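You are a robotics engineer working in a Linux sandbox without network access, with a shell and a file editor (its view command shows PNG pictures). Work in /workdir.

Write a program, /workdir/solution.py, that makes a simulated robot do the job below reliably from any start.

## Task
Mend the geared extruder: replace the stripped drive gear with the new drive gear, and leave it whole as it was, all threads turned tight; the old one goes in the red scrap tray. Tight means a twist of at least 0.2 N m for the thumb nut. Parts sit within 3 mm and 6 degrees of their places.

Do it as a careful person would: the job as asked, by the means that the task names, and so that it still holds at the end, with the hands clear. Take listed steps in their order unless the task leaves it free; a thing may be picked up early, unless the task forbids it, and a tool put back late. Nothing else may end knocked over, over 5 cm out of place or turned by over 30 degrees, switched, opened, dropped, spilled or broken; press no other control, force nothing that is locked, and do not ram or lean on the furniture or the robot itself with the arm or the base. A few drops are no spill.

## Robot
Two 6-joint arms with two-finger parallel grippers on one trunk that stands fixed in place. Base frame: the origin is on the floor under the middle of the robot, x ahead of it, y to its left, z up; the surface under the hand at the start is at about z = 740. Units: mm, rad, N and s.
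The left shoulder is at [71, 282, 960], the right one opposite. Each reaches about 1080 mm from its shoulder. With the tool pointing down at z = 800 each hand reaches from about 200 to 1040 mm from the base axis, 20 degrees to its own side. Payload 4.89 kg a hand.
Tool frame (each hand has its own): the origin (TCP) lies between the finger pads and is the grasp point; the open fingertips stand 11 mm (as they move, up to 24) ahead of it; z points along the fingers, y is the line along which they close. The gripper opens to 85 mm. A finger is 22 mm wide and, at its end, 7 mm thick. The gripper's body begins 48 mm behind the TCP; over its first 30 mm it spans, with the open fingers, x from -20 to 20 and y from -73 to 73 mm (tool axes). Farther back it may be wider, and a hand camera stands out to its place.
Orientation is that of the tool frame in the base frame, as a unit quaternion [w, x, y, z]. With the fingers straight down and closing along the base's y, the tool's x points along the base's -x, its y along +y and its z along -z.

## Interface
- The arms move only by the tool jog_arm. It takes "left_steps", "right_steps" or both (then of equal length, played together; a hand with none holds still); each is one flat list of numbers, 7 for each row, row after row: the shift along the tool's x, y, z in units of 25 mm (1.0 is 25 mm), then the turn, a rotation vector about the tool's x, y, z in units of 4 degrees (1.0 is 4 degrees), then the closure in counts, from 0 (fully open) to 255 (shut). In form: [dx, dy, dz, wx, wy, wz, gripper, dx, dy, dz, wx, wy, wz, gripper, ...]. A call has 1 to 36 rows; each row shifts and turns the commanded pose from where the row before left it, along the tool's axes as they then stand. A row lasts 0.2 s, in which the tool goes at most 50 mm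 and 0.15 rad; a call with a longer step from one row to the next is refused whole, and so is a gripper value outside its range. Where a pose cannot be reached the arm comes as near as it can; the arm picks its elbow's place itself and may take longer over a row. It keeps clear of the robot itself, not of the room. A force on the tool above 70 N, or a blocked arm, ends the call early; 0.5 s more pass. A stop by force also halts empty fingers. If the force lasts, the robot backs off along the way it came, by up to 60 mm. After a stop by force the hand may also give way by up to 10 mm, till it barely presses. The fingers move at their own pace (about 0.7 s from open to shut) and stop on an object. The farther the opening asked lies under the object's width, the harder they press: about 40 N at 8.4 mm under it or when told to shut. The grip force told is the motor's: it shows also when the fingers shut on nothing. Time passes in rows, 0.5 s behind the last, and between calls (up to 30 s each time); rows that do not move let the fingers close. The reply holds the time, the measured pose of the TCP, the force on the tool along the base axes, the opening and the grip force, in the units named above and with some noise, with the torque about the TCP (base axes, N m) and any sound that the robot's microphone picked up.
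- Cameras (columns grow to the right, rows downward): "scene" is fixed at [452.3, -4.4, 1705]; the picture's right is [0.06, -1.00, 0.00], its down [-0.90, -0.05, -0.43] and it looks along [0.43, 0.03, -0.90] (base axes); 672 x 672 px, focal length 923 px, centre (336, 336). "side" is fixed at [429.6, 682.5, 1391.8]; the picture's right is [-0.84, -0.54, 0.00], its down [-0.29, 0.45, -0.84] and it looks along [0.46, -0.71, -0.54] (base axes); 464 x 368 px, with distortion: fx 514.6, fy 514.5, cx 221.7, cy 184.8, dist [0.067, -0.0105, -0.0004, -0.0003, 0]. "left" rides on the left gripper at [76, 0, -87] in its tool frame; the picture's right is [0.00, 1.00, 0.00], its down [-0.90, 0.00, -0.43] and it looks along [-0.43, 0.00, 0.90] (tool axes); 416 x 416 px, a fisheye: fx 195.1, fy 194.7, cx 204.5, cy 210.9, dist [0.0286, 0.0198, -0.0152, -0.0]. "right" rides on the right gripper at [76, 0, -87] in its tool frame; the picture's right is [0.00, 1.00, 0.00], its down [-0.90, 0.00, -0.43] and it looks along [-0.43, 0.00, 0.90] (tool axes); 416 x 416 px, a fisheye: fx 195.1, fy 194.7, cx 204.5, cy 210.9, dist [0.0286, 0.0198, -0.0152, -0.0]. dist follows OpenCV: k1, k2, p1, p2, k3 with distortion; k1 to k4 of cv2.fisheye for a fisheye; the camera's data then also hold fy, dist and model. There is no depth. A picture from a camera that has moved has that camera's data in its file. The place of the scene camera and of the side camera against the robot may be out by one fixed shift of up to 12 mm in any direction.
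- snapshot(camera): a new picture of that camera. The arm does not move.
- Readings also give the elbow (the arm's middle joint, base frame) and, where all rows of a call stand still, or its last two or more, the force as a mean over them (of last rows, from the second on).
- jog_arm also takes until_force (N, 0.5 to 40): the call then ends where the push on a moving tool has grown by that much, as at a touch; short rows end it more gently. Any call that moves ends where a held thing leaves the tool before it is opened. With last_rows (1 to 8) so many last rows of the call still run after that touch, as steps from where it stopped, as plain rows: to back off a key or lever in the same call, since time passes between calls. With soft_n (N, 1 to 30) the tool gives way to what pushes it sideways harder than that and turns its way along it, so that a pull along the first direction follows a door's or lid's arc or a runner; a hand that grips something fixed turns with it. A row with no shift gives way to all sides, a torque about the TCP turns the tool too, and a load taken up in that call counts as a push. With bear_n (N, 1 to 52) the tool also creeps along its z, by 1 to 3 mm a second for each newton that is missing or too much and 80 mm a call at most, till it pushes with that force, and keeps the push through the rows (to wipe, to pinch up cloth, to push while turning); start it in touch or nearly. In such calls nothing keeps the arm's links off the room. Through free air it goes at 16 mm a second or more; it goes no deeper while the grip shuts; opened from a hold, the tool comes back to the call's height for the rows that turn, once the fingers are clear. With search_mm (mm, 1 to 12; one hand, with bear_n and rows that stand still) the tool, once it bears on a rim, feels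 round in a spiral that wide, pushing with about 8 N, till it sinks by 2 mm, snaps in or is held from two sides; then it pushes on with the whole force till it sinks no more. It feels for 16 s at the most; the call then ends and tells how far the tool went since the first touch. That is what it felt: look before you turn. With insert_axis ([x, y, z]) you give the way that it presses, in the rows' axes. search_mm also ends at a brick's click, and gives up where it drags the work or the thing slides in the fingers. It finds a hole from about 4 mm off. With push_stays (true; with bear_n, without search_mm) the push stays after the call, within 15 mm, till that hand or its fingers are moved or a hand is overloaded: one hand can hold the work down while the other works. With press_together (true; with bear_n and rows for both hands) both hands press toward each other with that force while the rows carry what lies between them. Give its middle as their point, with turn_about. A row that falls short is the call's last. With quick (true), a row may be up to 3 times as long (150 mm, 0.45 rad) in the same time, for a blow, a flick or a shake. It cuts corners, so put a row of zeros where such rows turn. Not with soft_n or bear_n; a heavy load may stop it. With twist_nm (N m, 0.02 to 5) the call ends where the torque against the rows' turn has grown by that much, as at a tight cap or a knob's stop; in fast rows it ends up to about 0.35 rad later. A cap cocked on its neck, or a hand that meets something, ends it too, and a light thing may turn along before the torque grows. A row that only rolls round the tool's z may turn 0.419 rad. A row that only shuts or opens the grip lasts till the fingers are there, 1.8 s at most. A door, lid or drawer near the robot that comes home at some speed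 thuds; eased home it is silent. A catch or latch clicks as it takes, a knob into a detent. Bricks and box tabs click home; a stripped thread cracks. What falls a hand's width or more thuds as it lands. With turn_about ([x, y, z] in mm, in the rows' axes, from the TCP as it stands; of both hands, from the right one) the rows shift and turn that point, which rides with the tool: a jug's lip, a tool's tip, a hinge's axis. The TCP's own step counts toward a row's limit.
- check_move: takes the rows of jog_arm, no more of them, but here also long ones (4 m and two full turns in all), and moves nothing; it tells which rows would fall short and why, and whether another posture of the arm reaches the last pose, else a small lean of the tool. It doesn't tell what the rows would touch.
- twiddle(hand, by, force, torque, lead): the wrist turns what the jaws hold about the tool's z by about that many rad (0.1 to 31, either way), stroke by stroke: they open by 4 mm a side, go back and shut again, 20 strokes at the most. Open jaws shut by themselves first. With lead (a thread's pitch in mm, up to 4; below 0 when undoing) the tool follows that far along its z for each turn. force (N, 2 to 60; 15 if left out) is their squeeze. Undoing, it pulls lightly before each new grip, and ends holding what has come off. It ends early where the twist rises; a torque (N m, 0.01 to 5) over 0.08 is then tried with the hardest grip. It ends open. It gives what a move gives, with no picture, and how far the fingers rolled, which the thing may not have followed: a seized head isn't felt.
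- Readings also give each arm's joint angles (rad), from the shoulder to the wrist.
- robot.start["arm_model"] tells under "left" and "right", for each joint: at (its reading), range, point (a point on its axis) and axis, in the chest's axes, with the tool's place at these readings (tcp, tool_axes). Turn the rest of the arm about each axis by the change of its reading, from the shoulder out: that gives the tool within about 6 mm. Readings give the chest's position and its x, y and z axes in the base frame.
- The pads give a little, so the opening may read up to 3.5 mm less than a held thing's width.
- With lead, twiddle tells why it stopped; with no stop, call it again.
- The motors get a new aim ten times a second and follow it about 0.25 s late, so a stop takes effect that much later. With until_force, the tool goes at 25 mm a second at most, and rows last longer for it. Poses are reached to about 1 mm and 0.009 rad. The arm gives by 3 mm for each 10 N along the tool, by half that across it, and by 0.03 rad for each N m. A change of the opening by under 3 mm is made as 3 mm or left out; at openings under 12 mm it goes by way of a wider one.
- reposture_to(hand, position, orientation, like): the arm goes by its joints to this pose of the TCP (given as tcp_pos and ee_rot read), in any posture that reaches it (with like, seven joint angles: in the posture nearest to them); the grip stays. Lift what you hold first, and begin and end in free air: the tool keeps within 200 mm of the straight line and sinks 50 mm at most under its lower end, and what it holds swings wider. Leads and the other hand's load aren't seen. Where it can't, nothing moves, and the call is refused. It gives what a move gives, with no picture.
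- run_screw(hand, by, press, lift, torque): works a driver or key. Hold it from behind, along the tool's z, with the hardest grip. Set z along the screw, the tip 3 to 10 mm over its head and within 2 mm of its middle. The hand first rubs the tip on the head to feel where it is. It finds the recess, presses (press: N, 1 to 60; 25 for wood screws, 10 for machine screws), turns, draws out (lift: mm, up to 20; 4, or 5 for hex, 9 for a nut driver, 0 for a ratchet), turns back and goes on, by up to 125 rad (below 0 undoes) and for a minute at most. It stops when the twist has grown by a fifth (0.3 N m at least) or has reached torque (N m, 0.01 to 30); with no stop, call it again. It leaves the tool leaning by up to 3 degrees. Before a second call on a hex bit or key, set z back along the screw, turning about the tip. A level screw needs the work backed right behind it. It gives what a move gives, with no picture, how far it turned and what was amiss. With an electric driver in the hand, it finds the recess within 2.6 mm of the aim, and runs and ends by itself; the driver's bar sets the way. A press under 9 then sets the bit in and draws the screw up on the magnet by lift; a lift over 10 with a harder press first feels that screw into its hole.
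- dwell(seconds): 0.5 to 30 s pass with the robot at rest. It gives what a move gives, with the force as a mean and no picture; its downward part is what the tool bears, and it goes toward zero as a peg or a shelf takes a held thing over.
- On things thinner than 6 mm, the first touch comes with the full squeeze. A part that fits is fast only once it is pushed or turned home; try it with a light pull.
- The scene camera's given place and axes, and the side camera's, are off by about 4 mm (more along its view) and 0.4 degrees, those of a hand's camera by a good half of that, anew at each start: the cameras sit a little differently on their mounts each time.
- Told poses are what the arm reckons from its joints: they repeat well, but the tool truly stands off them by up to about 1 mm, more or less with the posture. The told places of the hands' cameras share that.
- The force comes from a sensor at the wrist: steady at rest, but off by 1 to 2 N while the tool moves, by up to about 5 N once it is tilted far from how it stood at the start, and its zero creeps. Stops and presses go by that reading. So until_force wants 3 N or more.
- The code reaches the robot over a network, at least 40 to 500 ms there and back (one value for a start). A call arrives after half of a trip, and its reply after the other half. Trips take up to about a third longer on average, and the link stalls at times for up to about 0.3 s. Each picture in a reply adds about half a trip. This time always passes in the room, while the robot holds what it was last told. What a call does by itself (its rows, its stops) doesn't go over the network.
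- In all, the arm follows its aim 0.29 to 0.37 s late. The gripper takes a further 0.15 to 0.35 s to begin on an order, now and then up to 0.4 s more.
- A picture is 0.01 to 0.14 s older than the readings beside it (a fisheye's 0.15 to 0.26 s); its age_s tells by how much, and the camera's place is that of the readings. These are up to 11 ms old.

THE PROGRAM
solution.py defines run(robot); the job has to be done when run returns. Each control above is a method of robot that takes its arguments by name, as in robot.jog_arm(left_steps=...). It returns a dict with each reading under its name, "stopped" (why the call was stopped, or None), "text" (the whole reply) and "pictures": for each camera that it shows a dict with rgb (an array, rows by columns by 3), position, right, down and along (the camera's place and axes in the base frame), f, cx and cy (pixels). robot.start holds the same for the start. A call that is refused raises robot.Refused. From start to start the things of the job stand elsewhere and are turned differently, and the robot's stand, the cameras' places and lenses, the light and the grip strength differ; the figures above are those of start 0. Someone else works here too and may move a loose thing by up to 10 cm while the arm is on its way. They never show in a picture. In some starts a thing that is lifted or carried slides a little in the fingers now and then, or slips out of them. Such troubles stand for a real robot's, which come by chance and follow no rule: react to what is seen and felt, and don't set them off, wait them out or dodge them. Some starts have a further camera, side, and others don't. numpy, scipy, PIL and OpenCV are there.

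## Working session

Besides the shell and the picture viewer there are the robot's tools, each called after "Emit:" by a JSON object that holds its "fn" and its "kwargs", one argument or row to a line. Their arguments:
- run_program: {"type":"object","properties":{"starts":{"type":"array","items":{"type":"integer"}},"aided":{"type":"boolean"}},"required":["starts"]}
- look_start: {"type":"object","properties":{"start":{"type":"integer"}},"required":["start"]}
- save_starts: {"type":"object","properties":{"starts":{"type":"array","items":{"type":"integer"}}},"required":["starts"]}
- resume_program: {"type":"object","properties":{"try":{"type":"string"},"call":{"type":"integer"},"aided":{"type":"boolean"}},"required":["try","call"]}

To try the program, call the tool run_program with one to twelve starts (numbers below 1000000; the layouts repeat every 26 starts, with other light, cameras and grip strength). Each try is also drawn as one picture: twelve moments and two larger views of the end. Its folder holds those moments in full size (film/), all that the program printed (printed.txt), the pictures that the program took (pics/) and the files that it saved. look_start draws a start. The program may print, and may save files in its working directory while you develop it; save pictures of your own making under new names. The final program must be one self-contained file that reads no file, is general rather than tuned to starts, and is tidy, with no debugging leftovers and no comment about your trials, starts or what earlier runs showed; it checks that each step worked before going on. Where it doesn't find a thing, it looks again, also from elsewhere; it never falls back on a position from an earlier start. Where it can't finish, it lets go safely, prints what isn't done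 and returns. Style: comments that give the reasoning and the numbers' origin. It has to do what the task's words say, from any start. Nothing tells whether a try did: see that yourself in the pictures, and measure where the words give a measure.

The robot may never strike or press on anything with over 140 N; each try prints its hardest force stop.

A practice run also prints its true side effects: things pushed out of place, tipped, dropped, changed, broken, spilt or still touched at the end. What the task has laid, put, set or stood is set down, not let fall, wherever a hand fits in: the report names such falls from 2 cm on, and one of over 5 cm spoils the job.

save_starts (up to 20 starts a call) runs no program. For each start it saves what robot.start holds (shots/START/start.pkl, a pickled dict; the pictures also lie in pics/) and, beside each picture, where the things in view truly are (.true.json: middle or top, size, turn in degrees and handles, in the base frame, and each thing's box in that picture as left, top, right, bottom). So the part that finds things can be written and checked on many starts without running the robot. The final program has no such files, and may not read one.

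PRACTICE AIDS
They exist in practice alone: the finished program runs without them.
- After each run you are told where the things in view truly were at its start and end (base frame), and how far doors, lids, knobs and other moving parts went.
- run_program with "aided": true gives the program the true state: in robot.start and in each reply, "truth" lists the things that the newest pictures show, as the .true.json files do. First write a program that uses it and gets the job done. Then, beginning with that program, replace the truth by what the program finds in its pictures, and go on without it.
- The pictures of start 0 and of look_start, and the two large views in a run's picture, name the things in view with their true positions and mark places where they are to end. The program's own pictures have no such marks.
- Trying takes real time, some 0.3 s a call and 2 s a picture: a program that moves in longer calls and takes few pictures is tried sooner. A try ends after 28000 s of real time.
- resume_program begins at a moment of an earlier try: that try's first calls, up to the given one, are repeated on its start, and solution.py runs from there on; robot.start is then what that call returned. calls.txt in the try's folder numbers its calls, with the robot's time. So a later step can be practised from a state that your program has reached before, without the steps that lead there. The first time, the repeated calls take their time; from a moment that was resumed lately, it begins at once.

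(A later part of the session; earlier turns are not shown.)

```bash
cd /workdir; cat dev/p2.py
```

```text
# ------------------------------------------------------------------- the arms

STILL = np.zeros(6)
ROLL_LIMIT = 2.95                # the wrists turn 3.05 rad either way
FULL_OPENING = 85.0


class Setback(Exception):
    """A step has gone wrong; after a fresh look it may be tried again."""


def pointing(yaw, lean=0.0):
    """Tool axes with the fingers down, then tipped toward `yaw`; the camera is behind them."""
    return yawed(yaw) @ np.diag([-1.0, 1.0, -1.0]) @ Rotation.from_euler("y", -lean).as_matrix()


def tip_length(opening):
    """How far the fingertips, which swing on 57 mm links, stand ahead of the TCP."""
    return math.sqrt(57.15 ** 2 - (opening / 2 - 5.8) ** 2) - 32.85


def grasp_on(kind, pose, turn=0.0, lean=0.0):
    """The tool pose that takes a part; a leaning finger, 22 mm wide, dips one corner."""
    axes = pointing(pose.yaw + turn, lean)
    tips = pose.p + (kind.grip_height + 11 * math.sin(lean)) * UP
    return Pose(tips - tip_length(kind.grip_width) * axes[:, 2], axes)


def hand_balls(tool, opening):
    """The gripper as balls (x, y, z, radius): fingers, knuckles, body and camera."""
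    y = opening / 2
    finger = np.array([[0, y + 4, tip_length(opening) - 11, 11], [0, y + 12, -18, 14],
                       [0, y / 2 + 32, -58, 21]])
    balls = np.vstack([finger, finger * [1, -1, 1, 1], [[0, 0, -95, 42], [0, 0, -150, 45], [76, 0, -87, 25]]])
    return np.c_[tool.place(balls[:, :3]), balls[:, 3]]


def part_balls(kind, pose):
    return np.pad(pose.place(kind.footprint), ((0, 0), (0, 1)))


def headroom(balls, things, margin):
    """How far the balls stay above those things (kind, pose) that lie within `margin` in plan."""
    room = math.inf
    for kind, pose in things:
        outside = np.maximum(np.abs((balls[:, :3] - pose.p) @ pose.R)[:, :2] - kind.half, 0)
        near = balls[np.linalg.norm(outside, axis=1) < balls[:, 3] + margin]
        room = min(room, (near[:, 2] - near[:, 3]).min(initial=math.inf) - pose.p[2] - kind.height)
    return room


class Hand:
    """One arm.  Its rows count from the pose last commanded, which `aim` keeps track of."""

    def __init__(self, robot, name, readings):
        self.robot, self.name, self.readings = robot, name, readings
        self.side = 1 if name == "left" else -1
        self.shoulder = np.array([60.0, 420.0 * self.side, 960.0])   # on the first joint's axis
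        self.aim = self.pose
        self.opening = FULL_OPENING      # as last asked for
        self.mount = np.zeros(6)         # correction to the camera's told place
        self.load = None                 # the part that it carries,
        self.hold = None                 # and that part's pose in the tool frame

    def reading(self, what):
        return self.readings[f"{self.name}_{what}"]

    @property
    def pose(self):
        w, x, y, z = self.reading("ee_rot")
        return Pose(np.array(self.reading("tcp_pos"), float), Rotation.from_quat([x, y, z, w]).as_matrix())

    @property
    def width(self):
        return self.reading("gripper_width")

    @property
    def wound(self):
        """The wrist's angle, counted clockwise as seen from behind the tool."""
        return -self.side * self.reading("joint angles")[6]

    def grips(self, width):
        """The pads give, so the opening may read up to 3.5 mm short."""
        return width - 4.5 < self.width < width + 3

    # From the arm model: links of 425 and 392 mm and a wrist link of 100 mm move in one
    # upright plane; the wrist's centre lies 134 mm beside it and 242 mm behind the TCP.

    def _arm_plane(self, tool):
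        wrist = tool.p - 242 * tool.R[:, 2] - self.shoulder
        offset = math.asin(134 / max(math.hypot(wrist[0], wrist[1]), 134))
        return wrist, math.atan2(wrist[1], wrist[0]) + self.side * offset

    def wound_at(self, tool):
        return wrap(self._arm_plane(tool)[1] - math.atan2(-tool.R[0, 1], tool.R[1, 1]))

    def slack(self, tool):
        """How much farther the arm could stretch than this pose needs."""
        wrist, bearing = self._arm_plane(tool)
        out = heading(bearing)
        tilt = math.atan2(tool.R[:, 2] @ out, -tool.R[2, 2])
        return 817 - math.hypot(wrist @ out - 100 * math.cos(tilt), wrist[2] - 100 * math.sin(tilt))

    def reaches(self, tool, slack):
        return self.slack(tool) >= slack and abs(self.wound_at(tool)) < ROLL_LIMIT - 0.15

    def within_reach(self, tool):
        """The pose, drawn in toward the shoulder if need be."""
        inward = -heading(self._arm_plane(tool)[1])
        return Pose(tool.p + max(0, 4 - self.slack(tool)) * 1.1 * inward, tool.R)

    def between(self, a, b, pace):
        """Poses from a to b, a row apart, turning the way that the wrist's range allows."""
        spin = (self._arm_plane(b)[1] - self.wound_at(b)) - (self._arm_plane(a)[1] - self.wound_at(a))
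        rest = Rotation.from_matrix(a.R.T @ yawed(-spin) @ b.R).as_rotvec()
        rows = max(np.linalg.norm(b.p - a.p) / pace, (abs(spin) + np.linalg.norm(rest)) / 0.14, 1)
        return [Pose(a.p + t * (b.p - a.p), yawed(t * spin) @ a.R @ Rotation.from_rotvec(t * rest).as_matrix())
                for t in np.linspace(0, 1, math.ceil(rows) + 1)]

    def rows_through(self, ways, pace):
        rows = []
        for start, goal in zip([self.aim, *ways], ways):
            path = self.between(start, goal, pace)
            for a, b in zip(path, path[1:]):
                step = a.inverse() @ b
                rows.append(np.r_[step.p, Rotation.from_matrix(step.R).as_rotvec()])
        return rows

    @staticmethod
    def rolls(angle, pace=0.415):
        """Rows that only roll the wrist; such a row may turn 0.419 rad."""
        count = max(1, math.ceil(abs(angle) / pace))
        return [np.r_[0, 0, 0, 0, 0, angle / count]] * count

    def play(self, rows, opening=None, **options):
        """Run rows of a shift and a turn in the tool's axes; tell why they were cut short, if so."""
        if opening is not None:
            self.opening = opening
        closure = min(255.0, 3 * (85.3 - self.opening))
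        stopped = None
        while rows and not stopped:
            flat = []
            for row in rows[:36]:
                self.aim = self.aim.nudged(row)
                flat += [*map(float, row[:3] / 25), *map(float, np.degrees(row[3:]) / 4), closure]
            rows = rows[36:]
            self.readings.update(self.robot.jog_arm(**{self.name + "_steps": flat}, **options))
            stopped = self.readings["stopped"]
        if stopped or "bear_n" in options:
            self.aim = self.pose
        if self.load and self.width < self.load.kind.grip_width - 8:
            lost, self.load = self.load, None
            lost.pose = lost.on_pin = None
            raise Setback(f"the {lost.kind.name} has slipped out of the fingers")
        return stopped

    def move(self, *ways, opening=None, pace=40):
        """Go through free air.  The last row stands still, for sharp pictures and readings."""
        stopped = self.play(self.rows_through(ways, pace) + [STILL], opening)
        miss = self.aim.inverse() @ self.pose
        distance, angle = np.linalg.norm(miss.p), Rotation.from_matrix(miss.R).magnitude()
        if distance > 3 or angle > 0.025:    # more than the joints' friction explains
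            self.aim = self.pose
        if stopped or distance > 15:
            raise Setback(f"the {self.name} arm did not get there ({stopped or 'out of reach'})")

    def settle(self, goal):
        """Take out the millimetre or so by which friction leaves the tool off its aim."""
        for _ in range(3):
            here = self.pose
            turn = goal.R @ here.R.T
            if (gap(here.p, goal.p) < 0.3 and abs(here.p[2] - goal.p[2]) < 0.8
                    and Rotation.from_matrix(turn).magnitude() < 0.005):
                return
            self.move(Pose(self.aim.p + goal.p - here.p, turn @ self.aim.R), pace=20)

    def feel(self, shift, force=5, pace=4):
        """Move straight and gently, stopping at a touch; tell whether there was one."""
        start, way = self.aim, shift / np.linalg.norm(shift)
        touched = self.play(self.rows_through([Pose(start.p + shift, start.R)], pace), until_force=force)
        if touched:    # the commanded pose stays on the line, as far as the tool got
            self.aim = Pose(start.p + way * ((self.pose.p - start.p) @ way), start.R)
        return bool(touched)

    def set_jaws(self, opening):
        self.play([STILL, STILL], opening)

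    def balls(self, tool):
        """The gripper and its load, were the tool at this pose."""
        balls = hand_balls(tool, max(self.opening, self.width))
        return np.vstack([balls, part_balls(self.load.kind, tool @ self.hold)]) if self.load else balls
```

```bash
cd /workdir; sed -n 1,380p dev/p3.py
```

```text
# -------------------------------------------------------------------- the job

LEANS = np.radians([0, 10, 20, 30])    # a lean outward gains some 4 mm of reach a degree
SPARE_OPENING = 20.0                   # open jaws stand this much wider than the part
NUT_RUN = 6.4                          # a nut's travel from tight to free, 6 mm of thread and its start
KNOB_RUN = 5.0                         # the knob's bore grips over about this length

# Both arms reach here with room to lean, and the bench's edge is still a hand away.
SITE = np.array([575.0, 20.0])
# Room to keep free: on the bench, the lanes at either end of the extruder in which the
# steadying hand's camera hangs; above them, that hand's fingers and its rising wrist,
# each with its distance from the extruder's middle.
LANES = Kind("lanes", "", (330, 38), 30, None, is_round=False)
BERTH = ((Kind("fingers", "", (75, 30), 105, None, is_round=False), 80),
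         (Kind("wrist", "", (70, 135), 260, None, is_round=False), 245))

BENCH_GRID = np.array([[x, y, BENCH, 0] for x in range(400, 1100, 10) for y in range(-520, 521, 10)])


@dataclass(eq=False)
class Part:
    kind: Kind
    seat: Pose = None        # its place in `Job.frame`, turned as the hand is that works on it
    pin_top: float = 0.0     # height of what it is slid over
    on_pin: float = None     # its height above the seat, while it is on the extruder
    pose: Pose = None        # where it lies on the bench; None if it does not, or is lost


class Job:
    def __init__(self, robot):
        self.robot = robot
        readings = dict(robot.start)
        self.left, self.right = self.hands = [Hand(robot, name, readings) for name in ("left", "right")]
        self.holder = None               # the hand that steadies the extruder
        self.home = None                 # where the extruder stood
        self.bare = np.zeros(len(BENCH_GRID), bool)    # the cells that were seen to be bench

        # The right hand works on the guard and the gears with its camera turned to its own side.
        self.extruder, self.tray = Part(EXTRUDER), Part(TRAY)
        self.new_gear = Part(NEW_GEAR, Pose.flat(0, 0, DECK_TOP, math.pi / 2), SHAFT_TOP)
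        self.old_gear = Part(OLD_GEAR, self.new_gear.seat, SHAFT_TOP, 0.0)
        self.guard = Part(GUARD, Pose.flat(0, 0, POST_TOP, math.pi / 2), SHAFT_TOP, 0.0)
        self.knob = Part(KNOB, Pose.flat(0, 0, KNOB_SEAT), SHAFT_TOP, 0.0)
        self.left_nut, self.right_nut = (Part(NUT, Pose.flat(0, y, GUARD_TOP), STUD_TOP, 0.0)
                                         for y in (STUD_SPAN, -STUD_SPAN))
        self.parts = [self.extruder, self.tray, self.new_gear, self.old_gear, self.guard, self.knob,
                      self.left_nut, self.right_nut]

    # ---- where things are

    @property
    def frame(self):
        """The extruder's pose with y along its length, pointing to the robot's left."""
        pose = self.extruder.pose
        return Pose.flat(*pose.p, wrap(pose.yaw + math.pi / 2, math.pi))

    def where(self, part):
        if part.on_pin is None or self.extruder.pose is None:
            return part.pose
        return (self.frame @ part.seat).raised(part.on_pin)

    def other(self, hand):
        return self.right if hand is self.left else self.left

    def berth(self, hand):
        return [(kind, self.frame @ Pose.flat(0, hand.side * distance, 0)) for kind, distance in BERTH]

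    def things(self, *but):
        """What stands on the bench, as (kind, pose)."""
        things = [(part.kind, part.pose) for part in self.parts if part.pose and part not in but]
        return things + self.berth(self.holder) if self.holder and self.holder not in but else things

    # ---- looking

    def take_in(self, view):
        """Learn from any picture where there is bench, and whether something has been moved."""
        self.bare |= view.coloured("bench", BENCH_GRID[:, :3])
        for part in self.parts:
            if part.pose and part is not self.extruder:
                score, pose = self.sight(view, part)
                if score > 0.75 and gap(pose.p, part.pose.p) > 30:
                    part.pose = pose
        return view

    def look(self, camera):
        mount = {hand.name: hand.mount for hand in self.hands}.get(camera, STILL)
        return self.take_in(View(self.robot.snapshot(camera=camera)["pictures"][camera], mount))

    def appearance(self, part):
        return DECK if part is self.extruder and self.guard.on_pin is None else part.kind

    def sight(self, view, part):
        """The best rough pose of a part in a picture, with its score; (0, None) if there is none."""
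        kind = self.appearance(part)
        whole = None not in (self.knob.on_pin, self.left_nut.on_pin, self.right_nut.on_pin)
        found = extruder_sightings(view) if kind is EXTRUDER and whole else sightings(view, kind)
        twins = [view.silhouette(other.kind, self.where(other)) for other in self.parts
                 if other is not part and other.kind.colour == kind.colour and self.where(other)
                 and other is not self.extruder and part is not self.extruder]
        best = 0, None
        for score, pose in found:
            u, v = view.project(pose.p + kind.height / 2 * UP)
            taken = any(cv2.pointPolygonTest(twin, (u, v), True) > -3 for twin in twins)
            # Nothing is moved by more than 10 cm; the rest allows for a rough sighting.
            if score > best[0] and not taken and (part.pose is None or gap(pose.p, part.pose.p) < 135):
                # A picture does not tell one end from the other, nor a round part's turn.
                known = part.pose.yaw if part.pose else 0.0
                yaw = known if kind.is_round else known + wrap(pose.yaw - known, math.pi)
                best = score, Pose.flat(*pose.p, yaw)
        return best

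    def observe(self, view, part):
        """Bring a part's pose up to date from a close picture; tell whether it is now exact."""
        if part.on_pin is not None:
            part = self.extruder
        kind = self.appearance(part)
        rough = self.sight(view, part)[1]
        exact = measure(view, kind, [part.pose, rough] if rough else [part.pose])
        # The deck's edges give a millimetre or two, so the guard's last measure is worth more.
        if kind is DECK and (self.holder or exact and gap(exact.p, part.pose.p) < 4):
            return True
        if not (exact or rough):
            part.pose = None
            raise Setback(f"the {part.kind.name} is not where it was")
        part.pose = exact or rough
        return exact is not None

    def seen_on_pin(self, view, part):
        """The height above its seat at which the picture shows a part; None if it is not there."""
        seat = self.frame @ part.seat
        shares = {height: view.coloured(part.kind.colour, seat.raised(height).place(part.kind.face)).mean()
                  for height in np.arange(0, part.pin_top - part.seat.p[2], 2.0)}
        height = max(shares, key=shares.get)
        return height if shares[height] > 0.55 else None

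    def wider_views(self):
        """Pictures of the bench from one place after another."""
        for camera in ("scene", "side"):
            if camera in self.robot.start["pictures"]:
                yield self.look(camera)
        for hand in self.hands:
            for x, y, yaw in ((560, 150, 0), (780, 220, -0.8), (720, -40, 0.8), (780, -20, 0)):
                self.travel(hand, Pose(np.array([x, hand.side * y, 960.0]), pointing(hand.side * yaw)), 85)
                yield self.look(hand.name)
            self.rest(hand)

    def find(self, part):
        """Look for a part whose place is not known, first on its own pin."""
        if part.seat and self.home:
            hand = self.left if part in (self.knob, self.left_nut) else self.right
            self.travel(hand, Pose(self.frame.p + 170 * UP, pointing(0)), FULL_OPENING)
            part.on_pin = self.seen_on_pin(self.look(hand.name), part)
            self.rest(hand)
            if part.on_pin is not None:
                return
        best = 0, None
        for view in self.wider_views():
            best = max(best, self.sight(view, part), key=lambda sighting: sighting[0])
            if best[0] > 0.65:
                break
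        for hand in self.hands:
            self.rest(hand)
        if best[0] < 0.45:
            raise Setback(f"the {part.kind.name} is nowhere to be seen")
        part.pose = best[1]

    def find_missing(self):
        for part in self.parts:
            if part.pose is None and part.on_pin is None:
                self.find(part)

    def survey(self):
        views = [self.take_in(View(picture)) for picture in self.robot.start["pictures"].values()]
        for part in (self.extruder, self.tray, self.new_gear):
            score, pose = max((self.sight(view, part) for view in views), key=lambda sighting: sighting[0])
            if part.pose is None and score > 0.55:
                part.pose = pose
        for hand in self.hands:
            self.rest(hand)
        self.find_missing()

    def calibrate(self, hand):
        """Find how the camera truly sits, by looking at the guard from three sides of the tool's axis."""
        self.rest(self.other(hand))
        first = math.copysign(1.5, -hand.aim.R[0, 1])    # the side that the hand faces already
        views = []
        for yaw, height in ((first, 150), (0, 210), (-first, 150)):
            self.travel(hand, Pose(self.extruder.pose.p + height * UP, pointing(yaw)), FULL_OPENING)
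            views.append(self.look(hand.name))
            if len(views) == 1:
                self.observe(views[0], self.extruder)
                continue
            pose, quality, mount = fit(views, EXTRUDER, self.extruder.pose, slide_freedom(EXTRUDER), hand.mount)
            if quality < 0.4:
                raise Setback("the pictures of the guard do not agree")
            self.extruder.pose, hand.mount = pose, mount

    # ---- choosing grasps and places

    def best_way(self, hand, kind, pose, things, leans=LEANS):
        """The least turn and lean with which a hand takes a part there: (cost, turn, lean) or None.

        The camera stays on the robot's side, away from the sheet that stands behind the things.
        """
        turns = np.radians(np.arange(-90, 91, 15)) - pose.yaw if kind.is_round else (0, math.pi)
        for way in sorted((abs(turn) + 6 * lean, turn, lean) for turn in turns for lean in leans):
            tool = grasp_on(kind, pose, *way[1:])
            if (hand.reaches(tool, 15 if kind.is_round else 3)
                    and headroom(hand_balls(tool, kind.grip_width + SPARE_OPENING), things, 8) > 5):
                return way
        return None

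    def best_hand(self, part, pose):
        ways = [(self.best_way(hand, part.kind, pose, self.things(part)), hand) for hand in self.hands]
        ways = [(way, hand) for way, hand in ways if way]
        if not ways:
            raise Setback(f"neither hand can get at the {part.kind.name}")
        way, hand = min(ways, key=lambda option: option[0][0])
        return hand, way[1:]

    def handy(self, hand, part, pose):
        """Whether a hand can take a part there upright while the other steadies the extruder."""
        things = self.things(part, self.holder) + self.berth(self.other(hand))
        return self.best_way(hand, part.kind, pose, things, [0]) is not None

    @staticmethod
    def spots_round(point, yaw, reach):
        steps = np.arange(-reach, reach + 1, 15)
        for dx, dy in sorted(itertools.product(steps, steps), key=lambda d: math.hypot(*d)):
            yield Pose.flat(point[0] + dx, point[1] + dy, BENCH, yaw)

    def is_free(self, kind, spot, things):
        """Clear of the known things by more than their places are in doubt, and seen to be bench."""
        return (on_bench(spot.p) and headroom(part_balls(kind, spot), things, 28) == math.inf
                and headroom(BENCH_GRID[~self.bare], [(kind, spot)], 15) == math.inf)

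    # ---- moving about

    def travel(self, hand, goal, opening=None):
        """Go straight toward a pose, as low as is safe, and stop above it if it lies lower than that."""
        if opening is not None:
            hand.opening = opening
        things = self.things(hand)
        ways = hand.between(hand.aim, goal, 30)
        heights = []
        for way in ways:
            balls = hand.balls(way)
            # 38 mm clears a tray or gear that has been moved unseen.
            room = min(headroom(balls, things, 25) - 12, (balls[:, 2] - balls[:, 3]).min() - BENCH - 38)
            heights.append(way.p[2] + max(0, -room))
        # Rise a step early, come down a step late, and do not dip on the way.
        path = maximum_filter1d(heights, 3)
        path = np.minimum(np.maximum.accumulate(path), np.maximum.accumulate(path[::-1])[::-1])
        ways = [way.raised(z - way.p[2]) for way, z in zip([*ways, goal], [*path, heights[-1]])]
        hand.move(*map(hand.within_reach, ways), pace=30 if hand.load else 45)

    def rest(self, hand):
        """Wait at the hand's own side, out of the other arm's way and of the scene camera's view."""
        goal = Pose(np.array([540.0, hand.side * 380.0, 960.0]), pointing(0))
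        if gap(hand.aim.p, goal.p) > 20:
            self.travel(hand, goal)

    def withdraw(self, hand):
        """Open the jaws a little and go straight up."""
        hand.load = None
        hand.set_jaws(min(FULL_OPENING, max(hand.opening, hand.width + 14)))
        self.travel(hand, hand.aim)

    def steady(self, hand):
        """Hold the extruder by the end of its deck, leaning 55 degrees to leave room above."""
        if self.holder is hand:
            return
        self.let_go()
        self.rest(self.other(hand))
        for _ in range(3):
            self.travel(hand, self.frame @ Pose(np.array([0, hand.side * 40, 165.0]), pointing(0)), FULL_OPENING)
            if self.observe(self.look(hand.name), self.extruder):
                break
        grasp = self.frame @ Pose(np.array([0, hand.side * 50, DECK_TOP - 5]),
                                  pointing(-hand.side * math.pi / 2, math.radians(55)))
        self.travel(hand, grasp.nudged([0, 0, -85, 0, 0, 0]))
        self.holder = hand
        if hand.feel(grasp.p - hand.pose.p, force=8, pace=5):
            raise Setback("the steadying hand met something")
        hand.set_jaws(0)
        if not hand.grips(60):
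            raise Setback("the steadying hand missed the deck")
        hand.play(hand.rows_through([hand.aim.raised(-2)], 2))    # about 8 N against the knob's pull

    def let_go(self):
        hand, self.holder = self.holder, None
        if hand:
            hand.play(hand.rows_through([hand.aim.raised(2)], 2))
            hand.set_jaws(FULL_OPENING)
            hand.move(hand.aim.nudged([0, 0, -85, 0, 0, 0]))

    # ---- taking and putting down

    def reach_for(self, hand, part, way=None, leans=LEANS):
        """Look at a part from just above, and bring the open fingers round it."""
        if part.on_pin is not None:
            way = way or (0, 0)
        for _ in range(4):
            before = self.where(part)
            chosen = way or self.best_way(hand, part.kind, before, self.things(part), leans)
            if not chosen:
                raise Setback(f"the {hand.name} hand cannot get at the {part.kind.name}")
            turn, lean = chosen[-2:]
            self.travel(hand, grasp_on(part.kind, before, turn, lean).raised(40),
                        part.kind.grip_width + SPARE_OPENING)
            if self.observe(self.look(hand.name), part) and gap(self.where(part).p, before.p) < 12:
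                break
        else:
            raise Setback(f"the {part.kind.name} cannot be made out")
        grasp = grasp_on(part.kind, self.where(part), turn, lean)
        hand.settle(hand.within_reach(grasp.raised(hand.pose.p[2] - grasp.p[2])))
        if hand.feel(grasp.p - hand.pose.p, force=6, pace=5) and hand.pose.p[2] > grasp.p[2] + 3:
            raise Setback(f"the fingers met something above the {part.kind.name}")
        if part.on_pin is not None:
            hand.settle(grasp)

    def grip(self, hand, part):
        hand.set_jaws(0)
        if not hand.grips(part.kind.grip_width):
            raise Setback(f"the fingers missed the {part.kind.name}")
        tool, pose = hand.pose, self.where(part)
        if part is not self.extruder:    # which way the others point does not matter
            pose = Pose.flat(*pose.p, math.atan2(-tool.R[0, 1], tool.R[1, 1]))
        hand.hold = tool.inverse() @ pose
        hand.hold.p[1] = 0               # the jaws have centred it

    def take(self, hand, part, way=None, leans=LEANS):
        """Take a part from the bench, or off the extruder."""
        self.reach_for(hand, part, way, leans)
        if part.on_pin is not None and part.kind is NUT:
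            self.unscrew(hand, part)
        else:
            self.grip(hand, part)
            if part.on_pin is not None:
                self.draw_off(hand, part)
        hand.load, part.pose, part.on_pin = part, None, None
        self.travel(hand, hand.aim)

    def draw_off(self, hand, part):
        """Pull a part straight up off its pin."""
        hand.load = part
        if part is self.knob:
            # A push fit: the arms give some 15 mm before it lets go, so pull on regardless.
            hand.play(hand.rows_through([hand.aim.raised(28)], 2.5) + [STILL] * 2)
            caught = abs(hand.reading("wrist_force")[2]) > 6
        else:
            caught = hand.feel((part.pin_top - part.seat.p[2] - part.on_pin + 4) * UP, force=12, pace=5)
        if caught:
            hand.load = None
            hand.feel(-25 * UP, force=12 if part is self.knob else 6)
            raise Setback(f"the {part.kind.name} does not come off")

    def lay_down(self, hand, spot):
        """Lower the load till it is borne, and only then let go."""
        part, tool = hand.load, spot @ hand.hold.inverse()
        self.travel(hand, tool)
        touched = hand.feel(tool.raised(-8).p - hand.pose.p)
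        if not touched or hand.pose.p[2] > tool.p[2] + 16:
            raise Setback(f"the {part.kind.name} finds no footing there")
        part.pose = spot
        self.withdraw(hand)

    def park(self, hand, taker):
        """Lay the load beside the extruder, where `taker` can take it later."""
        part = hand.load
        things = self.things() + [(LANES, self.extruder.pose)]
        yaw = math.pi / 2 if part is self.guard else 0.0
        for spot in self.spots_round((self.frame @ Pose.flat(85, taker.side * 130, 0)).p, yaw, 300):
            tool = spot @ hand.hold.inverse()
            if (spot.p[0] > SITE[0] - 30 and self.is_free(part.kind, spot, things) and hand.reaches(tool, 20)
                    and headroom(hand_balls(tool, part.kind.grip_width + SPARE_OPENING), self.things(), 15) > 5
                    and self.handy(taker, part, spot)):
                return self.lay_down(hand, spot)
```

```bash
cd /workdir; sed -n 381,800p dev/p3.py
```

```text
        raise Setback(f"there is no room for the {part.kind.name}")

    def bring_near(self, hand, part):
        """See that a loose part lies where this hand can take it upright."""
        if part.pose and not self.handy(hand, part, part.pose):
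            self.let_go()
            giver, _ = self.best_hand(part, part.pose)
            self.rest(self.other(giver))
            self.take(giver, part)
            self.park(giver, hand)

    # ---- threads and push fit

    def stroke(self, hand, nut, sense, opening, pace=0.415, **options):
        """Turn a nut through the wrist's whole range; `sense` is 1 to screw it down, -1 up."""
        level = hand.pose.p[2] - grasp_on(NUT, self.where(nut)).p[2]
        hand.play([STILL, np.r_[0, 0, level, 0, 0, 0]] + hand.rolls(-sense * ROLL_LIMIT - hand.wound),
                  NUT.grip_width + 8)
        start = hand.wound
        angle = sense * ROLL_LIMIT - start
        # The arm's give takes up the thread's advance: going ahead by all of it makes only 3 N.
        ahead = np.r_[0, 0, angle / (2 * math.pi) * PITCH, 0, 0, 0]
        stopped = hand.play([STILL, ahead] + hand.rolls(angle, pace) + [STILL], opening, **options)
        if not hand.grips(NUT.grip_width):
            nut.on_pin = None
            raise Setback("the thumb nut is not between the fingers")
        nut.on_pin = float(np.clip(nut.on_pin - (hand.wound - start) / (2 * math.pi) * PITCH, 0, NUT_RUN))
        return stopped

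    def unwind(self, hand):
        hand.play(hand.rolls(hand.wound_at(Pose(hand.aim.p, pointing(0))) - hand.wound))

    def unscrew(self, hand, nut):
        """Undo a nut till a light pull lifts it off."""
        for _ in range(12):
            if nut.on_pin >= NUT_RUN:
                self.grip(hand, nut)
                hand.hold.p[0] = 0       # it has been turning about the tool's axis
                hand.load = nut
                if not hand.feel(14 * UP, force=6):
                    return self.unwind(hand)
                hand.load = None
            self.stroke(hand, nut, -1, 0)
        raise Setback("the thumb nut does not come off its thread")

    def tighten(self, hand):
        """Tighten in small steps with the full grip; tell whether the nut took the twist.

        0.2 N m is asked and the sensor is good to 0.03, so the aim is 0.32, at 0.7 N m a radian.
        """
        hand.play([STILL] + hand.rolls(-hand.wound), NUT.grip_width + 8)
        hand.set_jaws(0)
        idle, twists = hand.reading("moment")[2], []
        while len(twists) < 18:
            hand.play(hand.rolls(0.07) + [STILL] * 2)
            twists.append(abs(hand.reading("moment")[2] - idle))
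            if len(twists) > 1 and np.mean(twists[-2:]) > 0.31:
                return True
        return np.mean(twists[-4:]) > 0.24    # a weak grip slips short of the aim

    def screw_down(self, hand, nut):
        """Run a nut down with a light grip, which slips before the thread is harmed; then tighten it."""
        self.reach_for(hand, nut)
        for _ in range(12):
            pace = 0.415 if nut.on_pin > 1.2 else 0.2
            if self.stroke(hand, nut, 1, NUT.grip_width - 2, pace, twist_nm=0.1) and self.tighten(hand):
                break
        else:
            raise Setback("the thumb nut does not get tight")
        if nut.on_pin > 1.3:
            raise Setback("the thumb nut binds before it reaches the guard")
        nut.on_pin = 0.0
        self.withdraw(hand)
        self.unwind(hand)

    def press_knob(self, hand):
        """Press the knob home with the shut fingertips, which cannot slide as a grip would."""
        tool = self.frame @ self.knob.seat @ Pose((KNOB.height + tip_length(0)) * UP, pointing(0))
        hand.set_jaws(0)
        hand.settle(tool.raised(14))
        if not hand.feel(-18 * UP):
            raise Setback("the feed knob is not on the shaft")
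        hand.play([STILL] * 8, bear_n=50)    # a push fit takes up to 45 N
        hand.move(tool.raised(4))
        hand.feel(-8 * UP, force=4, pace=2)
        if hand.pose.p[2] > tool.p[2] + 1.8:
            raise Setback("the feed knob has not gone home")
        self.knob.on_pin = 0.0
        self.travel(hand, hand.aim)

    # ---- putting parts on

    def check_hold(self, hand, view):
        """See whether the load has slid in the fingers.  The guard shows well enough to allow for it."""
        kind, expected = hand.load.kind, hand.pose @ hand.hold
        if kind is GUARD:
            pose, quality, _ = fit([view], kind, expected, [4, 0.5, 3, 0, 0.08, 0.02])
            if quality < 0.5 or pose.R[2, 2] < math.cos(0.05):
                raise Setback("the gear guard has slid in the fingers")
            hand.hold = hand.pose.inverse() @ pose
        else:
            pose, quality, _ = fit([view], kind, expected, [4, 0.5, 0, 0, 0, 0])
            if quality < 0.15 or gap(pose.p, expected.p) > 2.5:
                raise Setback(f"the {kind.name} has slid in the fingers")

    def wiggle(self, hand, angle):
        """Turn to and fro under a light push, till teeth mesh or holes meet their studs."""
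        for turn in (angle, -2 * angle, angle):
            if hand.play(hand.rolls(turn, angle / 5), bear_n=6, twist_nm=0.3):
                return

    def slide_on(self, hand, part, rest):
        """Lower the load over its pin till it lies `rest` above its seat."""
        entry = part.pin_top - part.seat.p[2]
        self.travel(hand, (self.frame @ part.seat).raised(entry) @ hand.hold.inverse())
        view = self.look(hand.name)
        self.observe(view, self.extruder)
        self.check_hold(hand, view)
        tool = self.frame @ part.seat @ hand.hold.inverse()
        hand.move(tool.raised(entry + 5), pace=15)
        hand.settle(tool.raised(entry + 5))
        for attempt in range(5):
            hand.feel((tool.p[2] + rest - 6 - hand.pose.p[2]) * UP, force=6, pace=3)
            height = hand.pose.p[2] - tool.p[2]
            if height < rest + 4:        # what stops a part on its way leaves it 8 mm high or more
                part.on_pin = rest
                return self.withdraw(hand)
            if height > entry - 4 and attempt % 2 == 0:
                hand.play([STILL] * 2, bear_n=8, search_mm=5)
            else:
                self.wiggle(hand, 0.05 if part is self.guard else 0.2)    # a tooth spans 0.26 rad
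        raise Setback(f"the {part.kind.name} does not go on")

    # ---- the steps

    def carry_extruder_to(self, hand, spot):
        self.lay_down(hand, spot)
        if not self.observe(self.look(hand.name), self.extruder) or gap(self.extruder.pose.p, spot.p) > 20:
            raise Setback("the extruder does not stand where it was put")

    def fetch_extruder(self):
        """Bring the extruder to the site, lengthwise between the hands."""
        hand, _ = self.best_hand(self.extruder, self.extruder.pose)
        self.reach_for(hand, self.extruder)
        self.home = self.home or self.extruder.pose
        yaw = math.copysign(math.pi / 2, self.extruder.pose.yaw)
        things = self.things(self.extruder)
        site = next((spot for spot in self.spots_round(SITE, yaw, 150) if self.is_free(LANES, spot, things)), None)
        if site is None:
            raise Setback("there is no free stretch of bench to work on")
        self.grip(hand, self.extruder)
        hand.load, self.extruder.pose = self.extruder, None
        self.carry_extruder_to(hand, site)

    def return_extruder(self):
        self.let_go()
        for hand in self.hands:
            self.rest(hand)
        self.look("scene")               # something may have been put in its place meanwhile
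        things = self.things(self.extruder)
        home = next((spot for spot in self.spots_round(self.home.p, self.home.yaw, 30)
                     if headroom(part_balls(EXTRUDER, spot), things, 3) == math.inf), self.home)
        hand, way = self.best_hand(self.extruder, home)
        self.take(hand, self.extruder, way)
        self.carry_extruder_to(hand, home)
        self.rest(hand)

    def remove(self, hand, part):
        if part.on_pin is not None:
            self.steady(self.other(hand))
            self.take(hand, part)
            self.park(hand, hand)

    def tray_way(self, hand, leans):
        spot = Pose.flat(*self.tray.pose.p[:2], BENCH + TRAY_FLOOR)
        way = self.best_way(hand, OLD_GEAR, spot, self.things(self.tray, self.old_gear), leans)
        if way is None:
            raise Setback("the scrap tray is out of reach")
        return Pose.flat(*spot.p, way[1]), way[2]

    def scrap_old_gear(self, hand):
        """Lay the old gear flat in the tray; it is taken with the lean that the tray's distance asks."""
        gear = self.old_gear
        if not (gear.pose and gap(gear.pose.p, self.tray.pose.p) < 35):
            self.bring_near(hand, gear)
            self.steady(self.other(hand))
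            lean = self.tray_way(hand, LEANS)[1]
            self.take(hand, gear, None if gear.on_pin is None else (0, lean), [lean])
            # The load hides what is right under it, so the tray is first measured from beside it.
            for aside in (110, 0):
                tool = self.tray_way(hand, [lean])[0] @ Pose.flat(0, hand.side * aside, 50) @ hand.hold.inverse()
                self.travel(hand, tool)
                if not self.observe(self.look(hand.name), self.tray):
                    raise Setback("the scrap tray cannot be made out")
            self.lay_down(hand, self.tray_way(hand, [lean])[0])
            if self.look(hand.name).coloured("brown", gear.pose.place(OLD_GEAR.face)).mean() < 0.3:
                gear.pose = None
                raise Setback("the stripped drive gear is not seen in the tray")

    def install(self, hand, part):
        self.bring_near(hand, part)
        self.steady(self.other(hand))
        self.take(hand, part, leans=[0])
        self.slide_on(hand, part, {NUT: NUT_RUN, KNOB: KNOB_RUN}.get(part.kind, 0.0))
        if part.kind is NUT:
            self.screw_down(hand, part)
        elif part is self.knob:
            self.press_knob(hand)
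        if self.seen_on_pin(self.look(hand.name), part) is None:
            part.on_pin = None
            raise Setback(f"the {part.kind.name} is not seen in its place")

    def steps(self):
        """A hand cannot work at the end where the other holds, so each takes the nut on its own side."""
        left, right = self.hands
        return [
            ("find the extruder, the new gear and the tray", self.survey),
            ("bring the extruder near", self.fetch_extruder),
            ("check the left camera", partial(self.calibrate, left)),
            ("check the right camera", partial(self.calibrate, right)),
            ("lay the new gear ready", partial(self.bring_near, right, self.new_gear)),
            ("pull off the knob", partial(self.remove, left, self.knob)),
            ("undo the left nut", partial(self.remove, left, self.left_nut)),
            ("undo the right nut", partial(self.remove, right, self.right_nut)),
            ("lift off the guard", partial(self.remove, right, self.guard)),
            ("lay the old gear in the tray", partial(self.scrap_old_gear, right)),
            ("fit the new gear", partial(self.install, right, self.new_gear)),
            ("fit the guard", partial(self.install, right, self.guard)),
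            ("tighten the right nut", partial(self.install, right, self.right_nut)),
            ("tighten the left nut", partial(self.install, left, self.left_nut)),
            ("press on the knob", partial(self.install, left, self.knob)),
            ("put the extruder back", self.return_extruder),
        ]

    def clear_hands(self):
        """Set down whatever is held, and bring both hands to rest."""
        for hand in self.hands:
            if hand.load is self.extruder:
                here = hand.pose @ hand.hold
                spots = self.spots_round(here.p, here.yaw, 150)
                self.lay_down(hand, next((spot for spot in spots if self.is_free(EXTRUDER, spot, self.things())),
                                         Pose.flat(*here.p[:2], BENCH, here.yaw)))
            elif hand.load:
                self.park(hand, hand)
            elif hand is not self.holder:
                self.withdraw(hand)
        self.let_go()
        for hand in self.hands:
            self.rest(hand)


def attempt(job, name, step, tries=5):
    """Do a step; after a setback, clear the hands, look for what is lost, and try it again."""
    for count in range(tries):
        try:
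            if count:
                job.clear_hands()
                job.find_missing()
            step()
            return True
        except (Setback, job.robot.Refused) as trouble:
            print(f"Trying to {name}: {trouble}.")
    return False


def run(robot):
    job = Job(robot)
    steps = job.steps()
    for done, (name, step) in enumerate(steps):
        if not attempt(job, name, step):
            with suppress(Setback, robot.Refused):
                job.clear_hands()
            print("Not done: " + "; ".join(name for name, _ in steps[done:]) + ".")
            return
    print("The new gear is in, the extruder is whole and in its place, and the old gear is in the tray.")
```

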